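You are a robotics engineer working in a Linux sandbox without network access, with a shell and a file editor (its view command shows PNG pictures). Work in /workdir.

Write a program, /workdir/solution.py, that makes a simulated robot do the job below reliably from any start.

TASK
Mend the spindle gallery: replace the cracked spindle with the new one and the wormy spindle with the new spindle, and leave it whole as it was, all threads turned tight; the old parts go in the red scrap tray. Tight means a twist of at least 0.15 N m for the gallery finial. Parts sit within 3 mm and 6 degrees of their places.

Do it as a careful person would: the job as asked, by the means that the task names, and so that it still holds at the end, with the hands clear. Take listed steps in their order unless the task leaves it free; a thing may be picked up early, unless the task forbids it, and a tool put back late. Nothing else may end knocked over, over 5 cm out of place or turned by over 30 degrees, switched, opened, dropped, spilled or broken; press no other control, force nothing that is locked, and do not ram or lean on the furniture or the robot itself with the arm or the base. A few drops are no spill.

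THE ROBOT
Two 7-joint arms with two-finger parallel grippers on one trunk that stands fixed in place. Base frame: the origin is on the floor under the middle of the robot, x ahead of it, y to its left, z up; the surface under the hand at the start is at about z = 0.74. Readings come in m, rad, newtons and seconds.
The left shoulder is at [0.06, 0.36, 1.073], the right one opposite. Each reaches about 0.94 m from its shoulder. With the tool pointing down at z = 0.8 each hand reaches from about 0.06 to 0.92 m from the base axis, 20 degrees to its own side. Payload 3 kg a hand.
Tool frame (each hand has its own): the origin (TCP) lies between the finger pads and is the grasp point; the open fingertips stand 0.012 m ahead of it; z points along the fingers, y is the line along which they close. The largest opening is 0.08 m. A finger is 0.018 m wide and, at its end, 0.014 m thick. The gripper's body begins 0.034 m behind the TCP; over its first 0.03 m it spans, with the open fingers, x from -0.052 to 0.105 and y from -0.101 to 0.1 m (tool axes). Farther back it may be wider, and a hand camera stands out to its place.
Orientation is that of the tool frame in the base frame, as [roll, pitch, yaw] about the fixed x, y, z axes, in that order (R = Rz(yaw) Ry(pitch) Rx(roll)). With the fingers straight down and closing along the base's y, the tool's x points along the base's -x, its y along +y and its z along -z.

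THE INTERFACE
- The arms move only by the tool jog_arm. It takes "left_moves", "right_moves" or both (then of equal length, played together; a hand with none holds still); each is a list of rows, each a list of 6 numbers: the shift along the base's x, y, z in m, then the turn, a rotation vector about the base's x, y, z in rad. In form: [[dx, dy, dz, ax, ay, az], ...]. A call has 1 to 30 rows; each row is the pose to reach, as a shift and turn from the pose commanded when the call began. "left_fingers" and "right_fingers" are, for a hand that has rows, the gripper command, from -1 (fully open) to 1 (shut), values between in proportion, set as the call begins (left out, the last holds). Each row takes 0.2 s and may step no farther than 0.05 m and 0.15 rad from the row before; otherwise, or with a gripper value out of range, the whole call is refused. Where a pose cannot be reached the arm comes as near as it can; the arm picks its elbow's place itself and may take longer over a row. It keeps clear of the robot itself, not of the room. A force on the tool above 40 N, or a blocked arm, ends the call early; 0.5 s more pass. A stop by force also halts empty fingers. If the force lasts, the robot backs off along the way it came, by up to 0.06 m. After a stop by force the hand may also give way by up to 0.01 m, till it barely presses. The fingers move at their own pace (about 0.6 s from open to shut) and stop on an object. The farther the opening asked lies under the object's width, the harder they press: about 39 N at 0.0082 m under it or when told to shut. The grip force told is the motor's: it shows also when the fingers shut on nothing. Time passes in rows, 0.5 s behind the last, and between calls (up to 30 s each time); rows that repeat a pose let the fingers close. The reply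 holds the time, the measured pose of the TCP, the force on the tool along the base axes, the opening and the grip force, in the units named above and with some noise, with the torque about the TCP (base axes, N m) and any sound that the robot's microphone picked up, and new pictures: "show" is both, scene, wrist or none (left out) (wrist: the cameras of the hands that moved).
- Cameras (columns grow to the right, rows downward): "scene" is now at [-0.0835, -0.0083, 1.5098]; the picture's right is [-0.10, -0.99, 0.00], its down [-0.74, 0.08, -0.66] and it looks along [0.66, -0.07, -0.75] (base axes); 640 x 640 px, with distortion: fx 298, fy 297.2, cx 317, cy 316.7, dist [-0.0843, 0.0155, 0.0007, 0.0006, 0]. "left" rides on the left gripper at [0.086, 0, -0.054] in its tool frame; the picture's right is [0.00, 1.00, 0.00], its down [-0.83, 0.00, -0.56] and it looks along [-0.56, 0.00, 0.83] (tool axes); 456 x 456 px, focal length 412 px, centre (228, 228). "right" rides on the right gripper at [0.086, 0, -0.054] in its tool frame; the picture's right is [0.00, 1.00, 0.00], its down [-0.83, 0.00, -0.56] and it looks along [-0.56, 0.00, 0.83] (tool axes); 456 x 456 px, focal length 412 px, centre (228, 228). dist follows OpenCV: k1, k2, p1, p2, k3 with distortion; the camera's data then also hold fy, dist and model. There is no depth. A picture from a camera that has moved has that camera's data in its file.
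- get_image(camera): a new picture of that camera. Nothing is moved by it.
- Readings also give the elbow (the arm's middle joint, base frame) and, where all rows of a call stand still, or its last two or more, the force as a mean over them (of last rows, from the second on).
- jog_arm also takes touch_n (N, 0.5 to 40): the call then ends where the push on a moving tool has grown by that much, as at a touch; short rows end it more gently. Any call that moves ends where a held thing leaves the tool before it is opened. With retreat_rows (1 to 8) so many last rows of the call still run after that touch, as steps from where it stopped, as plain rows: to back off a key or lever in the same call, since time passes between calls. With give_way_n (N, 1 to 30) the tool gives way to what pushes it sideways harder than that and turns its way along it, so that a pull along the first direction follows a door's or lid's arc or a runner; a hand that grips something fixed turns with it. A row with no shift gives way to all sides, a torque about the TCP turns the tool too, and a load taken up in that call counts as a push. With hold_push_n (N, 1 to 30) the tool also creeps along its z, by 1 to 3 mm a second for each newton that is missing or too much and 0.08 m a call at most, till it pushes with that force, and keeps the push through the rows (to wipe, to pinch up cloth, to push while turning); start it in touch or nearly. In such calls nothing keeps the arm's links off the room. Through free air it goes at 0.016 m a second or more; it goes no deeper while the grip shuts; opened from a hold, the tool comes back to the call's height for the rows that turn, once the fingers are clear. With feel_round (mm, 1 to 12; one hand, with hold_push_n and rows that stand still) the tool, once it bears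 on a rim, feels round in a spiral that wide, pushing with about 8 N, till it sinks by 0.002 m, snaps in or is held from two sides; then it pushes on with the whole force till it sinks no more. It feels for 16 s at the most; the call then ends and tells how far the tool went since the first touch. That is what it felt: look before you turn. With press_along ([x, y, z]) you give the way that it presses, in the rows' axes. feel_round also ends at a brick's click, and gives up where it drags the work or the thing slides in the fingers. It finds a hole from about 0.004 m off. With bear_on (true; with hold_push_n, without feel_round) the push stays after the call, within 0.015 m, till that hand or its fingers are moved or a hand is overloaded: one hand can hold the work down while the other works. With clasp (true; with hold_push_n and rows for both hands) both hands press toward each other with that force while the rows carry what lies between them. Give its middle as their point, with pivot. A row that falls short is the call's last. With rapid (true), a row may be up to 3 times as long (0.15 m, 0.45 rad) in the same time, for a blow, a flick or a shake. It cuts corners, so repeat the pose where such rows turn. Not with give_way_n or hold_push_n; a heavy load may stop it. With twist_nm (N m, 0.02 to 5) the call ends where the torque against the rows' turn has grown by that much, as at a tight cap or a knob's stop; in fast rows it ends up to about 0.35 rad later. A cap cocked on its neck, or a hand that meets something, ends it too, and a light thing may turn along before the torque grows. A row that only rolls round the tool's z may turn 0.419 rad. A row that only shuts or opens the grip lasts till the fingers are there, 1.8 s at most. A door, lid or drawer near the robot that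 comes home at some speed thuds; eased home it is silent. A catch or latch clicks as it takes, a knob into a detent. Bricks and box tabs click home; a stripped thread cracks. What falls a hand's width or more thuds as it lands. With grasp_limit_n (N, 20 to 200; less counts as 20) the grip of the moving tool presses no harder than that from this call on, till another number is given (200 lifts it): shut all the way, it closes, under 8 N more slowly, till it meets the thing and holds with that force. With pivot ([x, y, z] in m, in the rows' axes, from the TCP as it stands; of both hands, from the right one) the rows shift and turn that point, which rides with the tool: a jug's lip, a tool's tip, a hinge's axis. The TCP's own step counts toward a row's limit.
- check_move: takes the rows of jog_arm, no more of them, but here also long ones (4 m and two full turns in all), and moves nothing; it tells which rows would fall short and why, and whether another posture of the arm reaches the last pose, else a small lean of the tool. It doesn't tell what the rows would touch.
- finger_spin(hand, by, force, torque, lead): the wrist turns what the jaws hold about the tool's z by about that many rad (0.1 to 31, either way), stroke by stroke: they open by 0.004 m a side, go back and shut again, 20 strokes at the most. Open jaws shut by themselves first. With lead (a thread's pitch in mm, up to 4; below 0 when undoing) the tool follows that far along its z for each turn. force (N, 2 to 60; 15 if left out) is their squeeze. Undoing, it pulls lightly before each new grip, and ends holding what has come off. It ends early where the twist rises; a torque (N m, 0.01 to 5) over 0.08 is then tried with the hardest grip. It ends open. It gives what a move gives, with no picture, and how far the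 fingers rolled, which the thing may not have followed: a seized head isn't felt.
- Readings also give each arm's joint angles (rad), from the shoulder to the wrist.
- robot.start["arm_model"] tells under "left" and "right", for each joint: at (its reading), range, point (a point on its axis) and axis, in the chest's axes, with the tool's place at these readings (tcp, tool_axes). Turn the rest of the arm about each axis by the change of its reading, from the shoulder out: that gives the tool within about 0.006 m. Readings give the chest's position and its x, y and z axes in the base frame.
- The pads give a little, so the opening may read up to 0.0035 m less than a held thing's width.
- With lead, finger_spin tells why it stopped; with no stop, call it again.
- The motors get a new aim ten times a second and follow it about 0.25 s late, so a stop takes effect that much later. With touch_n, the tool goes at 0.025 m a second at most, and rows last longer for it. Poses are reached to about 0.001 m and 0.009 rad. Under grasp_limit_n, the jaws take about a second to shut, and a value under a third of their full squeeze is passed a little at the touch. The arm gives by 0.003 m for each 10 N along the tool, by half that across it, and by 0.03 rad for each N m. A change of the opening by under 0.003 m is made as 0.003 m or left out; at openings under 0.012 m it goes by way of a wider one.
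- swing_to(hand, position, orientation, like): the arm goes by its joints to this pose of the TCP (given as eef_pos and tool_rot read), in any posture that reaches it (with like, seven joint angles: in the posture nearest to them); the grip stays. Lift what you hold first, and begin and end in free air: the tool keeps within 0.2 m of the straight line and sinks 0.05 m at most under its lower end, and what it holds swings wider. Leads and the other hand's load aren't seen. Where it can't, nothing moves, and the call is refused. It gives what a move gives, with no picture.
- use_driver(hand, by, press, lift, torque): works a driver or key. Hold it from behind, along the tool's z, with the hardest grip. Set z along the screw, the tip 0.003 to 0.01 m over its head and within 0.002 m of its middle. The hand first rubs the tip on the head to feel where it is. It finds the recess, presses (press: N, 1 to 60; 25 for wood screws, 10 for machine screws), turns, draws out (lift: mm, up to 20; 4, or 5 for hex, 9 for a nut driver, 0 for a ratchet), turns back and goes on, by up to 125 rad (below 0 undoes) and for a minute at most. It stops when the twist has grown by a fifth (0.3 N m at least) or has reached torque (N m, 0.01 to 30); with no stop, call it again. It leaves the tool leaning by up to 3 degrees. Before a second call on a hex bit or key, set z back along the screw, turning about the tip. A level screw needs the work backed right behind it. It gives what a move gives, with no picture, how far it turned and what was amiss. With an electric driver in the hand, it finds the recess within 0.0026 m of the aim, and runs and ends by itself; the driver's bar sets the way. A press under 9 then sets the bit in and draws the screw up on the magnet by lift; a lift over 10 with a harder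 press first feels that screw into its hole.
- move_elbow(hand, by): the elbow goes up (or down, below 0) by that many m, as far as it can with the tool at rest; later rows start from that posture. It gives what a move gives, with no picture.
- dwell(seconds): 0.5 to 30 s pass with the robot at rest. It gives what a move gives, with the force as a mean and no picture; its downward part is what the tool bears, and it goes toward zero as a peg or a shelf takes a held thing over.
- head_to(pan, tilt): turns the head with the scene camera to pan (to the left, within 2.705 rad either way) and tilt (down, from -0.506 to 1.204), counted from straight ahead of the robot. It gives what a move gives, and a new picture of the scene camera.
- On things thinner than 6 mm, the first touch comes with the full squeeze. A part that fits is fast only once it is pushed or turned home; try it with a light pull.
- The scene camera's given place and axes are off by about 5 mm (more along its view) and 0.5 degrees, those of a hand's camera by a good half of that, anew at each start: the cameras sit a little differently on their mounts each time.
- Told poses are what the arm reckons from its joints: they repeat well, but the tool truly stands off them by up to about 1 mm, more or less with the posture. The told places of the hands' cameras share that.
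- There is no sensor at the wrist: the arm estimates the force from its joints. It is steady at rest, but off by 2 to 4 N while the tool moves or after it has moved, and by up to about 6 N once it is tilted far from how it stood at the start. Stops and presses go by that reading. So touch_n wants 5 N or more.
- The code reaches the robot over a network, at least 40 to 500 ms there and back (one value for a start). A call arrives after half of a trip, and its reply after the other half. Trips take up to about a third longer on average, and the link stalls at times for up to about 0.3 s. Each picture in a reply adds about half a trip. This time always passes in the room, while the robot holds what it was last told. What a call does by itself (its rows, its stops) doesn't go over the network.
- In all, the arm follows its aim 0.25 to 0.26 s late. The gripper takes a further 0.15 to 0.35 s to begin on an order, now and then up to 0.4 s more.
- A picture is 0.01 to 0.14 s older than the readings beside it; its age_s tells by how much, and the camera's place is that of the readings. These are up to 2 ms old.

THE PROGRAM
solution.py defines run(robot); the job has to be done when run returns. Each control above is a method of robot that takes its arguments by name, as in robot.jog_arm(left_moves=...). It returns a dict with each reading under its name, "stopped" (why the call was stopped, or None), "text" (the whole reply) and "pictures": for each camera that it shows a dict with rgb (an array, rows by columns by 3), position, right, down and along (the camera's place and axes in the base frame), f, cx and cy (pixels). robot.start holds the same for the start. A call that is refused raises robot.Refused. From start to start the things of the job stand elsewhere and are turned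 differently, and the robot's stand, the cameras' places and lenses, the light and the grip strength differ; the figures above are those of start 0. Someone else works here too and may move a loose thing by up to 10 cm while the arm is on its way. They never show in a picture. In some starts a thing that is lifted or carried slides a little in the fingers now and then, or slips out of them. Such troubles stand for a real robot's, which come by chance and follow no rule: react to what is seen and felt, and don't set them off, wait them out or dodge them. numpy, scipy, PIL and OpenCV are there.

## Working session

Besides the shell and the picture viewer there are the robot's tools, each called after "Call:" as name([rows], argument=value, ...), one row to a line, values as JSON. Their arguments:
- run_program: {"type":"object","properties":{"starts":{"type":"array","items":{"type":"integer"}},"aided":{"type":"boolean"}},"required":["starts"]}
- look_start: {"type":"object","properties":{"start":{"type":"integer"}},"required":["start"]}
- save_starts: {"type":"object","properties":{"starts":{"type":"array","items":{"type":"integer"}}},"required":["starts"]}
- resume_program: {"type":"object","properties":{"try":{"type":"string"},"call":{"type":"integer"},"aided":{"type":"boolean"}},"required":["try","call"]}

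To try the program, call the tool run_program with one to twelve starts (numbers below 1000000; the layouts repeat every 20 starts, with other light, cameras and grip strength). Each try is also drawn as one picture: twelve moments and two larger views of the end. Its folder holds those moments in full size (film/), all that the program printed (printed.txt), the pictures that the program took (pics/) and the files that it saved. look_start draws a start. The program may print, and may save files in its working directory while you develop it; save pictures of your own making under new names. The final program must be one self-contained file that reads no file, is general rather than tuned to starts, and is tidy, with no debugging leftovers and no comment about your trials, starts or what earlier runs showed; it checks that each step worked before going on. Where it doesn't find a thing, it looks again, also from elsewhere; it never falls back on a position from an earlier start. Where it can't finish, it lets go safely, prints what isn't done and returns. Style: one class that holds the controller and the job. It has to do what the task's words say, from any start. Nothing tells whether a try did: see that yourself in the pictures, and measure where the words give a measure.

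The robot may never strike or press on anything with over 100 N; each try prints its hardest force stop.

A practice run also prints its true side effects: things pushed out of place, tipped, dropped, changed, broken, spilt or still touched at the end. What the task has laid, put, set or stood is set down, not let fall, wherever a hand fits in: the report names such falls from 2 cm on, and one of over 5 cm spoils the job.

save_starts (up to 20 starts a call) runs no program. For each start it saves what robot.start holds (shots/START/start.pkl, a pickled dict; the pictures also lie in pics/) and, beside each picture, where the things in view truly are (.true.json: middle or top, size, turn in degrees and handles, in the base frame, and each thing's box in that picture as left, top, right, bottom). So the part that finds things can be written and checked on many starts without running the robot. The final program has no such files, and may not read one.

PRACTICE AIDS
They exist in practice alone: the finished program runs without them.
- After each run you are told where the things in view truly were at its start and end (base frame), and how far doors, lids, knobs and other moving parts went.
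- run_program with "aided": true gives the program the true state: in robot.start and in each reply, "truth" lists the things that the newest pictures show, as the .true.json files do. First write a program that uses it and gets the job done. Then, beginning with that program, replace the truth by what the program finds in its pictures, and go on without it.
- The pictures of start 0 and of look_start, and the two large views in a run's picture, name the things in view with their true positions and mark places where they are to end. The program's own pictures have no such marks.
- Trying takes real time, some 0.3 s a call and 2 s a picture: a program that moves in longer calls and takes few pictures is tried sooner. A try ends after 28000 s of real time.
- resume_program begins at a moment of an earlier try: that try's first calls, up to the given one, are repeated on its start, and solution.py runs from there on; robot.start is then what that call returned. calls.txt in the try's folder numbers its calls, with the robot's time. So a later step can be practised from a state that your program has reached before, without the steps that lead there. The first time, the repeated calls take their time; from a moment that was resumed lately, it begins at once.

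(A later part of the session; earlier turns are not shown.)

```bash
cd /workdir && cat src/a_vision.py && cat dev/hooks.py dev/build.sh
```

```text
"""Mends the spindle gallery: swaps its cracked and its wormy spindle for the new ones.

One hand unscrews the finial and holds the top rail aside while the other changes the spindles.
Things are found by their colour and outline, and measured by fitting their shapes to the edges
in the pictures. Shapes are given in mm; everything else is in m and rad.
"""
import itertools
import re
from types import SimpleNamespace as NS

import cv2
import numpy as np
from scipy.ndimage import gaussian_filter1d
from scipy.spatial.transform import Rotation

MM = 0.001
X, Y, UP = np.eye(3)


# ---------------------------------------------------------------- poses

def turn(vector):
    return Rotation.from_rotvec(vector).as_matrix()


def pose(p=(0, 0, 0), R=None):
    T = np.eye(4)
    T[:3, 3] = p
    if R is not None:
        T[:3, :3] = R
    return T


def nudge(T, d):
    """T shifted by d[:3] and turned by d[3:], both in its own axes."""
    return T @ pose(d[:3], turn(d[3:]))


def place(T, points):
    return np.asarray(points, float) @ T[:3, :3].T + T[:3, 3]


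def inverse(T):
    return pose(-T[:3, :3].T @ T[:3, 3], T[:3, :3].T)


def raised(T, height):
    return pose(UP * height) @ T


def apart(A, B):
    return float(np.linalg.norm(A[:3, 3] - B[:3, 3]))


def heading(T):
    return float(np.arctan2(T[1, 0], T[0, 0]))


def tilt(T):
    return float(np.arccos(np.clip(T[2, 2], -1, 1)))


def unit(v):
    return v / np.maximum(np.linalg.norm(v, axis=-1, keepdims=True), 1e-12)


def lattice(span, step, axes=(X, Y)):
    """Shifts on a square grid that reaches span along each of the axes, both ways."""
    line = np.arange(-round(span / step), round(span / step) + 1) * step
    return np.array(list(itertools.product(line, repeat=len(axes)))) @ np.array(axes)


def turned(T, angles, axis=UP):
    """Copies of pose T, turned on the spot by each of the angles."""
    return [pose(T[:3, 3], turn(axis * angle) @ T[:3, :3]) for angle in angles]


# ---------------------------------------------------------------- shapes

def box(size, z, at=(0, 0)):
    low = np.array([at[0] - size[0] / 2, at[1] - size[1] / 2, z[0]]) * MM
    high = np.array([at[0] + size[0] / 2, at[1] + size[1] / 2, z[1]]) * MM
    return NS(kind='box', low=low, high=high)


def lathe(profile, at=(0, 0), lift=0):
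    """A turned solid; the profile lists (height, radius) from the bottom up."""
    z, r = np.array(profile, float).T * MM
    z, at = z + lift * MM, np.array(at) * MM
    return NS(kind='lathe', z=z, r=r, at=at, low=np.r_[at - r.max(), z[0]], high=np.r_[at + r.max(), z[-1]])


def bore(radius, z, at=(0, 0)):
    return NS(kind='bore', r=radius * MM, z=z * MM, at=np.array(at) * MM)


def thing(tint, shapes, trim=(), screens=()):
    """shapes have the tint; trim has edges to go by but another colour; screens only hide edges."""
    return NS(tint=tint, shapes=[*shapes, *trim], tinted=len(shapes),
              solids=[s for s in (*shapes, *trim, *screens) if s.kind != 'bore'])


def hidden(solids, points, eye, skin=0.15 * MM):
    """Which points have one of the solids between them and the eye."""
    way = eye - points
    way[np.abs(way) < 1e-9] = 1e-9
    out = np.zeros(len(points), bool)
    for s in solids:
        a, b = (s.low + skin - points) / way, (s.high - skin - points) / way
        enter = np.maximum(np.minimum(a, b).max(1), 0)
        leave = np.minimum(np.maximum(a, b).min(1), 1)
        hit = np.flatnonzero((enter < leave) & ~out)
        if s.kind == 'lathe' and len(hit):
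            t = np.linspace(enter[hit], leave[hit], 40, axis=1)
            q = points[hit, None] + t[..., None] * way[hit, None]
            radius = np.linalg.norm(q[..., :2] - s.at, axis=2)
            hit = hit[(radius < np.interp(q[..., 2], s.z, s.r) - skin).any(1)]
        out[hit] = True
    return out


def ring(at, radius, z, gap):
    angle = np.linspace(0, 2 * np.pi, int(np.clip(2 * np.pi * radius / gap, 12, 64)), endpoint=False)
    out = np.c_[np.cos(angle), np.sin(angle), 0 * angle]
    return np.r_[at, z] + radius * out, np.cross(UP, out), out


def outline(s, eye, gap):
    """Yields (points, tangents, outward directions, is-silhouette) for the edges of a shape."""
    if s.kind == 'bore':
        points, tangents, out = ring(s.at, s.r, s.z, gap / 2)
        if eye[2] > s.z:
            yield points, tangents, -out, np.ones(len(points), bool)
    elif s.kind == 'box':
        axes = np.eye(3)
        for k, i, j in ((0, 1, 2), (1, 2, 0), (2, 0, 1)):
            count = max(2, int((s.high[k] - s.low[k]) / gap / 2))
            along = np.linspace(s.low[k], s.high[k], count + 2)[1:-1]
            for (si, ci), (sj, cj) in itertools.product(((-1, s.low[i]), (1, s.high[i])),
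                                                        ((-1, s.low[j]), (1, s.high[j]))):
                faces = int(si * (eye[i] - ci) > 0) + int(sj * (eye[j] - cj) > 0)
                if faces:
                    yield (np.outer(along, axes[k]) + ci * axes[i] + cj * axes[j], np.tile(axes[k], (count, 1)),
                           np.tile(si * axes[i] + sj * axes[j], (count, 1)), np.full(count, faces == 1))
    else:
        z, r = np.r_[s.z[0], s.z, s.z[-1]], np.r_[0, s.r, 0]
        slope = unit(np.c_[np.diff(r), np.diff(z)])
        e = eye[:2] - s.at
        far, bearing = np.linalg.norm(e) + 1e-9, np.arctan2(e[1], e[0])
        for i, (dr, dz) in enumerate(slope):
            if i:
                points, tangents, out = ring(s.at, r[i], z[i], gap)
                normals = [b * out - a * UP for a, b in slope[i - 1:i + 1]]
                faces = sum(((n * (eye - points)).sum(1) > 0).astype(int) for n in normals)
                bend = slope[i - 1, 0] * dz - slope[i - 1, 1] * dr
                keep = ((faces == 1) & (bend > 0)) | ((faces == 2) & (bend > 0.6))
                yield points[keep], tangents[keep], (normals[0] + normals[1])[keep], faces[keep] == 1
            cosine = (r[i] + (eye[2] - z[i]) * dr / dz) / far if dz > 0.1 else 1.0
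            count = round((z[i + 1] - z[i]) / gap)
            if abs(cosine) < 1 and count:
                share = (np.arange(count) + 0.5) / count
                for angle in (bearing + np.arccos(cosine), bearing - np.arccos(cosine)):
                    out = np.array([np.cos(angle), np.sin(angle), 0])
                    step = (r[i + 1] - r[i]) * out + (z[i + 1] - z[i]) * UP
                    yield (np.r_[s.at, z[i]] + r[i] * out + np.outer(share, step), np.tile(unit(step), (count, 1)),
                           np.tile(dz * out - dr * UP, (count, 1)), np.ones(count, bool))


# ---------------------------------------------------------------- the things of the job

SPINDLE_PROFILE = [(-11.2, 2.75), (-9.3, 4.5), (0, 4.5), (0, 9.45), (7.8, 9.45), (10.4, 6.1), (15.2, 8.1),
                   (19.8, 6.1), (32.1, 10.45), (41.6, 10.5), (65.8, 5.85), (71.2, 8.15), (76, 6), (79.3, 9.5),
                   (87.6, 9.5), (87.6, 4.05), (96.2, 4.05), (98.5, 2.1)]
FINIAL_PROFILE = [(0, 13.1), (10.3, 13.1), (13.2, 7.5), (17.5, 9.3), (25, 7.1), (30, 0.2)]
POST_PROFILE = [(44, 11), (48.6, 7.85), (62.2, 12.2), (84, 7.85), (90.6, 11)]

# Places in the gallery's own axes: x across it, away from the robot, y along it, z up from its underside.
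SLOTS = (-102, -52, 52, 102)
POSTS = (-152, 0, 152)
TABLE_Z, SLOT_Z, RAIL_Z, FINIAL_Z = -12, 22, 117, 124
STAND_HOLES, STAND_Z = (-30, 30), 24

BOARD = [box((90, 389), (TABLE_Z, 0))] + [box((14, 33), (0, 16.5), (x, y)) for x in (-30, 30) for y in (-168, 168)]
FRAME = [box((44, 340), (0, SLOT_Z))] + [
    part for y in POSTS
    for part in (box((25.2, 25.2), (22, 44), (0, y)), lathe(POST_PROFILE, (0, y)), box((25, 25), (90.6, 109.8), (0, y)))]
STUD = lathe([(109.8, 2.9), (129, 2.9), (130, 2)])
PINS = [lathe([(109.8, 4), (120, 4), (122.5, 2.2)], (0, y)) for y in POSTS if y]


def rail_shapes(z):
    return [box((34, 340), (z - 7, z + 7))], [bore(5, z + 7, (0, y)) for y in SLOTS + POSTS if y]


def gallery(slots=SLOTS, rail=True, finial=True):
    """The gallery with spindles in these slots, and with or without its rail and finial."""
    spindles = [lathe(SPINDLE_PROFILE, (0, y), SLOT_Z) for y in slots]
    holes = [bore(4.9, SLOT_Z, (0, y)) for y in SLOTS if y not in slots]
    if not rail:
        return thing('teal', FRAME, [STUD, *PINS, *holes, *spindles], BOARD)
    bar, rail_holes = rail_shapes(RAIL_Z)
    top = lathe(FINIAL_PROFILE, lift=FINIAL_Z) if finial else STUD
    return thing('teal', FRAME + bar, [top, *rail_holes], BOARD + spindles)


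def stand(holes=STAND_HOLES):
    """The stand with spindles in these holes."""
    return thing('wood', [box((50, 120), (0, STAND_Z))] + [lathe(SPINDLE_PROFILE, (0, y), STAND_Z) for y in holes],
                 [bore(4.9, STAND_Z, (0, y)) for y in STAND_HOLES if y not in holes])


SPINDLE = thing('wood', [lathe(SPINDLE_PROFILE)])
FINIAL = thing('gold', [lathe(FINIAL_PROFILE)])
RAIL = thing('teal', *rail_shapes(0))
TRAY = thing('red', [box((135, 190), (0, 35))])
TRAY_FLOOR = 4
TRAY_WALLS = [box((135, 190), (0, TRAY_FLOOR))] + [
    wall for k in (-1, 1) for wall in (box((3, 190), (0, 35), (66 * k, 0)), box((135, 3), (0, 35), (0, 93.5 * k)))]


# ---------------------------------------------------------------- pictures

def ramp(value, low, high):
    return np.clip((value - low) / (high - low), 0, 1)


def make_view(picture, mount=np.zeros(6), covers=()):
    """A picture with its camera's pose and its colour maps; covers are (solids, pose) that block the sight."""
    told = pose(picture['position'], Rotation.from_matrix(
        np.c_[picture['right'], picture['down'], picture['along']]).as_matrix())
    rgb = cv2.GaussianBlur(np.asarray(picture['rgb'], np.float32), (0, 0), 0.6)
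    level = np.log(cv2.GaussianBlur(rgb, (0, 0), 0.7) + 8)
    hue = level[..., :2] - level[..., 1:]
    hue -= np.median(np.vstack([hue[np.abs(hue).max(2) < 0.15], np.zeros((1, 2), np.float32)]), 0)
    reddish, yellowish = hue[..., 0], hue[..., 1]
    red, gold = ramp(reddish - yellowish, 0.2, 0.5), ramp(yellowish, 0.4, 0.6) * ramp(reddish, -0.2, 0.0)
    tints = dict(teal=ramp(-reddish, 0.1, 0.4), red=red, gold=gold,
                 wood=ramp(yellowish, 0.07, 0.18) * ramp(reddish, -0.15, 0.0) * (1 - red) * (1 - gold),
                 plain=1 - ramp(np.abs(hue).max(2), 0.1, 0.2))
    return NS(rgb=rgb, tints=tints, told=told, eye=nudge(told, mount), covers=list(covers),
              focal=np.array([picture['f'], picture.get('fy', picture['f'])]),
              centre=np.array([picture['cx'], picture['cy']]), dist=picture.get('dist'))


def project(view, points, eye=None):
    q = place(inverse(view.eye if eye is None else eye), points)
    depth = np.maximum(q[..., 2], 1e-4)
    x, y = np.clip(q[..., 0] / depth, -2, 2), np.clip(q[..., 1] / depth, -2, 2)
    if view.dist is not None:
        k1, k2, p1, p2, k3 = view.dist
        r2 = x * x + y * y
        gain = 1 + r2 * (k1 + r2 * (k2 + r2 * k3))
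        x, y = (x * gain + 2 * p1 * x * y + p2 * (r2 + 2 * x * x), y * gain + 2 * p2 * x * y + p1 * (r2 + 2 * y * y))
    return np.stack([x, y], -1) * view.focal + view.centre


def in_frame(view, pixels, margin=0):
    rows, columns = view.rgb.shape[:2]
    u, v = pixels[..., 0], pixels[..., 1]
    return (u >= margin) & (v >= margin) & (u <= columns - 1 - margin) & (v <= rows - 1 - margin)


def sample(image, pixels):
    flat = np.asarray(pixels, np.float32).reshape(-1, 2)
    padded = np.zeros((len(flat) // 1000 + 1, 1000, 2), np.float32)
    padded.reshape(-1, 2)[:len(flat)] = flat
    values = cv2.remap(image, padded, None, cv2.INTER_LINEAR, borderMode=cv2.BORDER_REPLICATE)
    return values.reshape(-1, *image.shape[2:])[:len(flat)].reshape(*pixels.shape[:-1], *image.shape[2:])


def in_sight(view, points):
    out = in_frame(view, project(view, points), 3)
    for solids, T in view.covers:
        back = inverse(T)
        out &= ~hidden(solids, place(back, points), place(back, view.eye[:3, 3]))
    return out


def pixel_size(view, T):
    return max(apart(view.eye, T), 0.1) / view.focal[0]


def trace(view, what, T, spacing=3.0):
    """The visible edge points of a thing at pose T, with their pixels and outward normals there."""
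    eye = place(inverse(T), view.eye[:3, 3])
    parts = [(*edge, np.full(len(edge[0]), i < what.tinted)) for i, s in enumerate(what.shapes)
             for edge in outline(s, eye, spacing * pixel_size(view, T))]
    points, tangents, outward, silhouette, tinted = (np.concatenate(c) for c in zip(*parts))
    keep = np.flatnonzero(in_sight(view, place(T, points)))
    keep = keep[~hidden(what.solids, points[keep], eye)]
    points = points[keep]
    pixels = project(view, place(T, points))
    along = unit(project(view, place(T, points + 1e-4 * tangents[keep])) - pixels)
    normals = np.c_[along[:, 1], -along[:, 0]]
    out = project(view, place(T, points + 1e-4 * outward[keep])) - pixels
    normals *= np.where((normals * out).sum(1) < 0, -1, 1)[:, None]
    return NS(points=points, pixels=pixels, normals=normals, silhouette=silhouette[keep], tinted=tinted[keep])


def contrast(view, what, T, shifts, inset):
    """For each shift of pose T: how far the thing's tint lies just inside its outline and not just outside."""
    marks = trace(view, what, T, 5.0)
    rim = np.flatnonzero(marks.silhouette & marks.tinted)
    if len(rim) < 8:
        return np.zeros(len(shifts))
    rim = rim[np.linspace(0, len(rim) - 1, min(len(rim), 70)).astype(int)]
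    pixels = project(view, place(T, marks.points[rim]) + shifts[:, None])
    out = max(1.5, inset / pixel_size(view, T)) * marks.normals[rim]
    tint = view.tints[what.tint]
    return ((sample(tint, pixels - out) - sample(tint, pixels + out)) * in_frame(view, pixels)).mean(1)


def search(view, what, poses, shifts, inset, count=1):
    """The best few of all poses with all shifts, by contrast, no two at the same place and turned alike."""
    scores = np.array([contrast(view, what, T, shifts, inset) for T in poses])
    found = []
    for _ in range(count):
        i, j = np.unravel_index(scores.argmax(), scores.shape)
        found.append(pose(shifts[j]) @ poses[i])
        alike = [np.trace(T[:3, :3].T @ poses[i][:3, :3]) > 2.5 for T in poses]
        scores[np.ix_(alike, np.linalg.norm(shifts - shifts[j], axis=1) < 4 * inset)] = -1
    return found


def find_edges(view, marks, reach):
    """For each mark, how far along its normal the clearest edge within reach lies, and how sure that is."""
    steps = np.arange(-reach - 2, reach + 2.01, 0.5)
    along = marks.normals[:, ::-1] * [-1, 1]
    lines = marks.pixels[:, None] + steps[None, :, None] * marks.normals[:, None]
    colours = sum(sample(view.rgb, lines + k * along[:, None]) for k in (-1, 0, 1)) / 3
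    slope = np.linalg.norm(gaussian_filter1d(colours, 1.4, axis=1, order=1, mode='nearest'), axis=2) * 2
    clarity = slope / (np.linalg.norm(colours, axis=2).mean(1, keepdims=True) + 40)
    peak = (slope >= np.roll(slope, 1, 1)) & (slope > np.roll(slope, -1, 1)) & (np.abs(steps) <= reach)
    merit = peak * clarity / (clarity + 0.04) * np.exp(-0.5 * (steps / reach) ** 2)
    best = np.clip(merit.argmax(1), 1, len(steps) - 2)
    rows = np.arange(len(best))
    a, b, c = (slope[rows, best + k] for k in (-1, 0, 1))
    offset = steps[best] + 0.5 * np.clip((a - c) / np.minimum(2 * (a - 2 * b + c), -1e-6), -0.5, 0.5)
    return offset, peak[rows, best] * ramp(clarity[rows, best], 0.008, 0.038)


def fit(views, what, T, spread, reach=6, axes=None, mount=None):
    """Refines pose T so that the thing's edges lie on those in the pictures, up to reach pixels away.

    spread is how far the pose may be off, along and about its own axes or those of the pose axes. With
    a mount, the camera's offset from its told place is refined too. support is the share of the outline
    that was found.
    """
    axes = T if axes is None else axes
    rest = inverse(axes) @ T
    spread, x = np.maximum(spread, 1e-6), np.zeros(6)
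    if mount is not None:
        spread, x = np.r_[spread, [3 * MM] * 3, [0.006] * 3], np.r_[x, mount]
    for reach in np.geomspace(reach, 2, 4 + int(reach / 2)).round():
        found = []
        for view in views:
            if mount is not None:
                view.eye = nudge(view.told, x[6:])
            marks = trace(view, what, nudge(axes, x[:6]) @ rest)
            if marks.silhouette.sum() >= 6:
                offset, sure = find_edges(view, marks, reach)
                found.append((view, marks, marks.pixels + offset[:, None] * marks.normals, sure))
        if not found:
            return NS(T=T, support=0.0, contrast=0.0, mount=mount)

        def misses(x):
            at = nudge(axes, x[:6]) @ rest
            return np.concatenate([
                ((project(v, place(at, m.points), None if mount is None else nudge(v.told, x[6:])) - seen)
                 * m.normals).sum(1) for v, m, seen, _ in found])

        sure, miss = np.concatenate([f[3] for f in found]), misses(x)
        J = np.stack([(misses(x + 1e-5 * e) - miss) / 1e-5 for e in np.eye(len(x))], 1) * spread
        step = np.zeros(len(x))
        for scale in np.geomspace(reach / 2, max(0.6, reach / 6), 6):
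            weight = sure / (1 + ((miss + J @ step) / scale) ** 2) ** 2 / 4
            step = -np.linalg.solve(J.T @ (J * weight[:, None]) + np.eye(len(x)), J.T @ (weight * miss) + x / spread)
        x = x + step * spread
    good = (np.abs(miss + J @ step) < 1.0) & (sure > 0.3)
    T = nudge(axes, x[:6]) @ rest
    return NS(T=T, support=float(good[np.concatenate([f[1].silhouette for f in found])].mean()), mount=x[6:],
              contrast=float(np.mean([contrast(f[0], what, T, np.zeros((1, 3)), 1.5 * MM) for f in found])))


def gaps(points, obstacles):
    """How far each point is from the nearest of the obstacles, which are (solids, pose)."""
    gap = np.full(len(points), np.inf)
    for solids, T in obstacles:
        local = place(inverse(T), points)
        for s in solids:
            gap = np.minimum(gap, np.linalg.norm(local - np.clip(local, s.low, s.high), axis=1))
    return gap


def locate(view, what, guess, span, angles=(0,), spread=(5 * MM, 5 * MM, 0, 0, 0, 0.05), avoid=()):
    """The best fit of a thing that stands level within span of the guess, turned by one of the angles."""
    step = np.clip(span / 30, 3 * MM, 8 * MM)
    shifts = lattice(span, step)
    shifts = shifts[gaps(guess[:3, 3] + shifts, avoid) > 0.02]
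    pitch = abs(angles[1] - angles[0]) if len(angles) > 1 else 0.0
    fits = []
    for T in search(view, what, turned(guess, angles), shifts, 4 * MM, count=3):
        finer = turned(T, np.unique(np.linspace(-0.6, 0.6, 7) * pitch))
        T, = search(view, what, finer, lattice(1.5 * step, step / 4), 2 * MM)
        fits.append(fit([view], what, T, spread, reach=np.clip(3 * MM / pixel_size(view, T), 2, 6)))
    return max(fits, key=lambda f: f.support * f.contrast)


def blemishes(view, T):
    """Of the side of a spindle that faces the camera: the share that is dark, and the longest dark mark."""
    eye = place(inverse(T), view.eye[:3, 3])
    z, angle = np.meshgrid(np.arange(22, 64, 0.5) * MM, np.arctan2(eye[1], eye[0]) + np.linspace(-0.9, 0.9, 33),
                           indexing='ij')
    radius = np.interp(z, SPINDLE.shapes[0].z, SPINDLE.shapes[0].r)
    points = np.stack([radius * np.cos(angle), radius * np.sin(angle), z], -1)
    skin = sample(view.rgb, project(view, place(T, points))).sum(2)
    dark = skin < 0.62 * cv2.morphologyEx(skin, cv2.MORPH_CLOSE, np.ones((15, 15), np.uint8))
    stats = cv2.connectedComponentsWithStats(dark.astype(np.uint8))[2]
    return NS(share=float(dark.mean()), length=stats[1:, cv2.CC_STAT_HEIGHT].max(initial=0) * 0.5 * MM)


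# ================================================================ DEV HOOKS (not in the final program)
import functools, pickle, sys, traceback
np.set_printoptions(precision=4, suppress=True, linewidth=250)
LOG = open('log.txt', 'w')
STATE = NS(job=None, calls=0, truth=None, depth=0)
def log(*a): print(' ' * STATE.depth, *a, file=LOG, flush=True)
def _short(v):
    if isinstance(v, np.ndarray) and v.shape == (4, 4): return '<%s h%.1f t%.1f>' % (v[:3, 3].round(4), np.degrees(heading(v)), np.degrees(tilt(v)))
    if isinstance(v, NS) and hasattr(v, 'support'): return '%s s%.2f c%.2f' % (_short(v.T), v.support, v.contrast)
    if isinstance(v, NS): return getattr(v, 'name', getattr(v, 'tint', 'ns'))
    if isinstance(v, (list, tuple)) and len(v) and isinstance(v[0], (NS, np.ndarray)): return '[%d]' % len(v)
    if isinstance(v, float): return '%.4f' % v
    return str(v)[:150]
def _truth(keys=('finial', 'rail', 'spindle', 'base', 'red scrap')):
    return '; '.join('%s %s y%d t%d' % (o['name'].replace('gallery ', '').replace('spindle', 'sp'), o['centre'], o['yaw'], o['tilt']) for o in STATE.truth or []
                     if 'centre' in o and any(k in o['name'] for k in keys) and 'leaflet' not in o['name'])
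class _Robot:
    def __init__(self, robot): self._r = robot; self.start = robot.start; self.Refused = robot.Refused
    def __getattr__(self, name):
        def f(**kw):
            r = getattr(self._r, name)(**kw); STATE.calls += 1
            if name == 'get_image':
                STATE.truth = r.get('truth'); log('  #%d pic %s | %s' % (STATE.calls, kw['camera'], _truth()))
            elif 'time' in r:
                h = kw.get('hand') or ('left' if 'left_moves' in kw else 'right')
                extra = {k: v for k, v in kw.items() if not k.endswith('_moves') and k != 'hand'}
                more = [l for l in r['text'].split('\n') if not l.startswith(('left_', 'right_', 'chest', 'head', 'time'))]
                log('  #%d %.1fs %s %s n%d %s ->' % (STATE.calls, r['time'], name[:4], h[0], len(kw.get(h + '_moves', [])), extra or ''), r[h + '_eef_pos'], r[h + '_tool_rot'], 'F', r[h + '_ft_force'], 'Tz', r[h + '_torque'][2], 'o', r[h + '_opening'], r[h + '_gripper_force'], 'J7', r[h + '_joint angles'][6], *(['!!'] + more if more else []))
            return r
        return f
def _wrap(fn, name, skip=0):
    @functools.wraps(fn)
    def f(*a, **k):
        if skip: log('> %s' % name, *[_short(v) for v in a[skip:]])
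        STATE.depth += 1
        try: r = fn(*a, **k)
        except RuntimeError as e:
            if not getattr(e, 'seen', 0): log('XX', name, e); e.seen = 1
            raise
        finally: STATE.depth -= 1
        if name == 'measure_load':
            p = a[0].load[a[1]]; log('< load', _short(a[0].held(a[1])), 'tcp in part', p.grip[:3, 3], 'lean %.3f' % np.arctan2(p.grip[0, 2], -p.grip[2, 2]))
        elif name == 'calibrate': log('< mount', a[0].mount[a[1]], _short(a[0].base))
        elif name == 'rate_spindles': log('<', {k: '%.3f/%.0f' % (b.share, b.length * 1e3) for k, b in r.items()})
        elif r is not None: log('< %s' % name, _short(r))
        return r
    return f
_QUIET = {'call', 'tool', 'opening', 'held', 'bearing', 'roll', 'in_reach', 'jog', 'move', 'settle', 'travel', 'set_jaws', 'check_load', 'look', 'look_from', 'look_at_gallery', 'gallery', 'obstacles', 'clearance', 'past_load', 'round_poses', 'best_pose', 'spindle_grip', 'run', 'middle_yaw', 'model', 'hang'}
for _n, _f in list(vars(GalleryMender).items()):
    if callable(_f) and not _n.startswith('_') and _n not in _QUIET: setattr(GalleryMender, _n, _wrap(_f, _n, 1))
locate = _wrap(locate, 'locate')
_fit = fit
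def fit(views, what, T, *a, **k):
    r = _fit(views, what, T, *a, **k)
    if sys._getframe(1).f_code.co_name != 'locate': log('   fit', what.tint, _short(r))
    return r
def run(robot):
    STATE.job = GalleryMender(_Robot(robot))
    try: STATE.job.run()
    except Exception as e:
        log(traceback.format_exc()); print('FAILED', repr(e)[:200])
#!/bin/bash
cd /workdir
cat src/a_vision.py src/b_job.py > solution.py
[ "$1" = final ] || cat dev/hooks.py >> solution.py
for f in "${@:2}"; do cat $f >> solution.py; done
python3 -m py_compile solution.py && wc -l solution.py; rm -rf __pycache__; date
```

```bash
cd /workdir && sed -n 318,327p src/b_job.py; for s in 40 45; do echo == $s; grep -n "XX" -B9 runs/012_start$s/log.txt | cut -c1-230 | head -24; done; echo == 44; grep -n "finger_spin\|fing r\|< centre" runs/012_start44/log.txt | cut -c1-420; grep -n XX -B12 runs/012_start44/log.txt | cut -c1-260 | head -16
```

```text
                break
        else:
            raise RuntimeError('the damaged spindles cannot be told from the sound ones')
        self.stand = self.seek(hand, 'stand with the new spindles', stand(), self.stand, HALF_TURN)
        self.park(hand)
        return sorted(order[:2], key=lambda slot: -worst[slot].length)

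    # ------------------------------------------------------------ the finial

    def round_poses(self, hand, T):
== 40
313-  < locate <[0.5163 0.1537 0.7399] h-0.1 t0.0> s0.92 c0.51
314- < seek <[0.5163 0.1537 0.7399] h-0.1 t0.0>
315- > take_spindle new spindle <[0.5164 0.1837 0.7639] h0.3 t0.0> 0.5500
316-    #168 413.5s jog_ l n1 {'left_fingers': 0.1499999999999999} -> [0.4378, 0.1537, 1.0293] [-3.142, -0.146, 3.138] F [1.4, 1.3, 2.2] Tz -0.07 o 0.035 0.1 J7 0.77 !! left joints allow a turn about the tool's z of: [5.061, -1.39
317-    #169 415.4s jog_ l n6  -> [0.4986, 0.184, 0.9214] [-3.14, 0.548, -3.133] F [-1.7, 3.7, -1.3] Tz -0.07 o 0.035 0.1 J7 1.705 !! left joints allow a turn about the tool's z of: [5.236, -0.349]
318-    #170 416.4s jog_ l n1  -> [0.4981, 0.1831, 0.8922] [-3.14, 0.548, -3.133] F [-0.3, 3.7, -1.0] Tz -0.14 o 0.035 0.1 J7 2.018 !! left joints allow a turn about the tool's z of: [6.283, 0.0]
319-    #171 pic left | sp [0.515, 0.185, 0.808] y-90 t0; sp [0.67, 0.046, 0.818] y-90 t0; sp [0.67, 0.096, 0.818] y-90 t0; sp [0.67, -0.108, 0.818] y-90 t0; top rail [0.669, -0.554, 0.919] y-90 t0; finial [0.53, 0.036, 0.755] y-1
320-  < locate <[0.5162 0.184  0.7639] h0.3 t0.2> s0.95 c0.54
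321-    #172 418.5s jog_ l n5 {'touch_n': 10} -> [0.5051, 0.1835, 0.8738] [3.138, 0.544, 3.14] F [-1.3, 3.5, -1.4] Tz -0.13 o 0.035 0.0 J7 2.093 !! left hand out of reach, approached as far as the arm can: row 3 (row 3: joint 3, 7
322:  XX take_spindle the left hand did not get through (out of reach)
== 45
296-  > seek left scrap tray red <[ 0.6291 -0.1592  0.7403] h4.2 t0.0> [-1.5708 -1.309  -1.0472 -0.7854 -0.5236 -0.2618  0.      0.2618  0.5236  0.7854  1.0472  1.309 ] ns
297-   < locate <[ 0.6289 -0.1594  0.7403] h3.9 t0.0> s0.93 c0.95
298-  < seek <[ 0.6289 -0.1594  0.7403] h3.9 t0.0>
299-  > tray_pose left
300-  < tray_pose <[ 0.6306 -0.1098  0.7797] h-56.1 t149.2>
301-    #159 435.4s jog_ l n1  -> [0.6243, -0.149, 0.9854] [3.135, -0.546, -2.014] F [0.8, 2.7, 2.1] Tz 0.1 o 0.0184 38.9 J7 1.696 !! left joints allow a turn about the tool's z of: [5.76, -0.524]
302-    #160 437.4s jog_ l n22  -> [0.6228, -0.1444, 0.9857] [3.142, -0.551, -2.629] F [0.4, 1.8, 0.1] Tz 0.08 o 0.0184 38.8 J7 1.237 !! left hand out of reach, approached as far as the arm can: row 6 (row 6: the arm is stretched;
303-    #161 438.4s jog_ l n22  -> [0.6229, -0.1435, 0.985] [-3.14, -0.549, -2.637] F [1.9, 2.0, 0.0] Tz 0.02 o 0.0184 38.8 J7 1.23 !! left hand out of reach, approached as far as the arm can: row 1 (row 1: the arm is stretched; s
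304-    #162 439.4s jog_ l n22  -> [0.6227, -0.1427, 0.9851] [-3.141, -0.552, -2.637] F [2.8, 1.9, 0.1] Tz -0.02 o 0.0184 38.9 J7 1.229 !! left hand out of reach, approached as far as the arm can: row 1 (row 1: the arm is stretche
305:  XX lay_in_tray the left hand did not get through (out of reach)
== 44
105:  < centre_on_finial -0.0000
106:    #55 154.6s fing r n0 {'by': -31, 'force': 30, 'torque': 0.6, 'lead': -1.0} -> [0.62, 0.0447, 0.8975] [3.131, 0.005, 1.234] F [0.0, -0.3, 1.1] Tz 0.06 o 0.0392 0.0 J7 -3.341 !! fingers rolled: -16.93 strokes: 6
118:  < centre_on_finial 0.0036
119:    #62 235.4s fing r n0 {'by': -31, 'force': 30, 'torque': 0.6, 'lead': -1.0} -> [0.619, 0.0453, 0.8984] [3.133, 0.004, 1.244] F [0.9, 0.0, 0.8] Tz 0.11 o 0.0394 0.0 J7 -3.386 !! fingers rolled: -15.708 strokes: 6
131:  < centre_on_finial 0.0055
132:    #69 303.6s fing r n0 {'by': -31, 'force': 30, 'torque': 0.6, 'lead': -1.0} -> [0.6197, 0.0438, 0.9008] [-3.141, 0.002, 1.25] F [1.2, -0.3, 0.0] Tz 0.2 o 0.0398 0.1 J7 -3.409 !! fingers rolled: -12.566 strokes: 5
140:  < centre_on_finial 0.0063
141:    #72 379.9s fing r n0 {'by': -31, 'force': 30, 'torque': 0.6, 'lead': -1.0} -> [0.6196, 0.0446, 0.9035] [3.141, -0.005, 0.206] F [1.0, 0.2, 1.3] Tz 0.19 o 0.0392 0.0 J7 -2.442 !! fingers rolled: -11.537 strokes: 6
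151:  < centre_on_finial 0.0063
152:    #77 448.6s fing r n0 {'by': -31, 'force': 30, 'torque': 0.6, 'lead': -1.0} -> [0.6193, 0.0453, 0.9033] [3.133, 0.0, 1.239] F [1.8, 0.9, -0.2] Tz 0.0 o 0.0391 0.1 J7 -3.395 !! fingers rolled: -13.614 strokes: 5
160:  < centre_on_finial 0.0059
161:    #80 515.3s fing r n0 {'by': -31, 'force': 30, 'torque': 0.6, 'lead': -1.0} -> [0.62, 0.045, 0.9023] [-3.138, -0.002, 1.225] F [0.7, -0.1, 1.1] Tz 0.09 o 0.0391 0.0 J7 -3.389 !! fingers rolled: -12.566 strokes: 5
170:  < centre_on_finial 0.0059
171:    #84 572.0s fing r n0 {'by': -31, 'force': 30, 'torque': 0.6, 'lead': -1.0} -> [0.6198, 0.0459, 0.9016] [-3.142, -0.007, -0.991] F [0.8, 0.3, 0.0] Tz 0.11 o 0.0391 0.1 J7 -1.332 !! fingers rolled: -6.528 strokes: 5 stopped: it turns too hard, or the strokes slip, at about 0.53 N m
181:  < centre_on_finial 0.0066
182:    #89 653.2s fing r n0 {'by': -31, 'force': 30, 'torque': 0.6, 'lead': -1.0} -> [0.6206, 0.0458, 0.9039] [3.136, -0.003, 0.019] F [0.2, 0.0, 1.2] Tz 0.36 o 0.04 0.1 J7 -2.267 !! fingers rolled: -12.915 strokes: 7
194:  < centre_on_finial 0.0061
195:    #96 677.1s fing r n0 {'by': -31, 'force': 30, 'torque': 0.6, 'lead': -1.0} -> [0.6202, 0.0452, 0.9045] [3.141, -0.007, 1.243] F [1.3, -0.6, 0.2] Tz 0.02 o 0.0247 28.2 J7 -3.403 !! fingers rolled: -4.363 strokes: 2 stopped: it has come off its thread and is still held
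251-      fit wood <[ 0.4551 -0.037   0.9563] h110.2 t94.1> s0.24 c0.59
252-  < load <[ 0.4578 -0.0416  0.9261] h-70.9 t72.2> tcp in part [-0.0002 -0.0009  0.0827] lean 0.708
253-  > seek left scrap tray red <[ 0.4706 -0.0822  0.742 ] h4.1 t0.0> [-1.5708 -1.309  -1.0472 -0.7854 -0.5236 -0.2618  0.      0.2618  0.5236  0.7854  1.0472  1.309 ] ns
254-   < locate <[ 0.4716 -0.0819  0.742 ] h4.0 t0.0> s0.58 c0.95
255-  < seek <[ 0.4716 -0.0819  0.742 ] h4.0 t0.0>
256-  > tray_pose left
257-  < tray_pose <[ 0.4823 -0.1157  0.7818] h109.4 t149.0>
258-    #135 738.6s jog_ l n1  -> [0.4832, -0.1159, 0.9892] [-3.136, -0.55, 1.908] F [-1.3, 0.5, 2.4] Tz 0.02 o 0.0176 42.7 J7 -0.059 !! left joints allow a turn about the tool's z of: [3.665, -2.269]
259-    #136 739.5s jog_ l n1  -> [0.4821, -0.1159, 0.9881] [-3.134, -0.543, 1.906] F [-1.2, -1.0, 4.3] Tz 0.03 o 0.0176 43.2 J7 -0.056 !! left joints allow a turn about the tool's z of: [3.665, -2.269]
260-    #137 741.0s jog_ l n4  -> [0.4822, -0.1166, 0.842] [-3.135, -0.541, 1.906] F [-1.4, -0.4, 2.8] Tz -0.06 o 0.0175 42.9 J7 0.0 !! left joints allow a turn about the tool's z of: [3.665, -2.269]
261-    #138 pic left | sp [0.465, 0.235, 0.808] y-90 t0; sp [0.62, 0.097, 0.818] y-90 t0; sp [0.465, 0.175, 0.808] y-90 t0; sp [0.62, -0.056, 0.818] y-90 t0; top rail [0.62, -0.505, 0.919] y-90 t0; finial [0.481, 0.066, 0.755] y-15 t0; cracked sp [0.47, -0.08
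262-  < locate <[ 0.4731 -0.0984  0.742 ] h4.1 t0.0> s0.60 c0.47
263:  XX lay_in_tray the tray is no longer where it was seen
```

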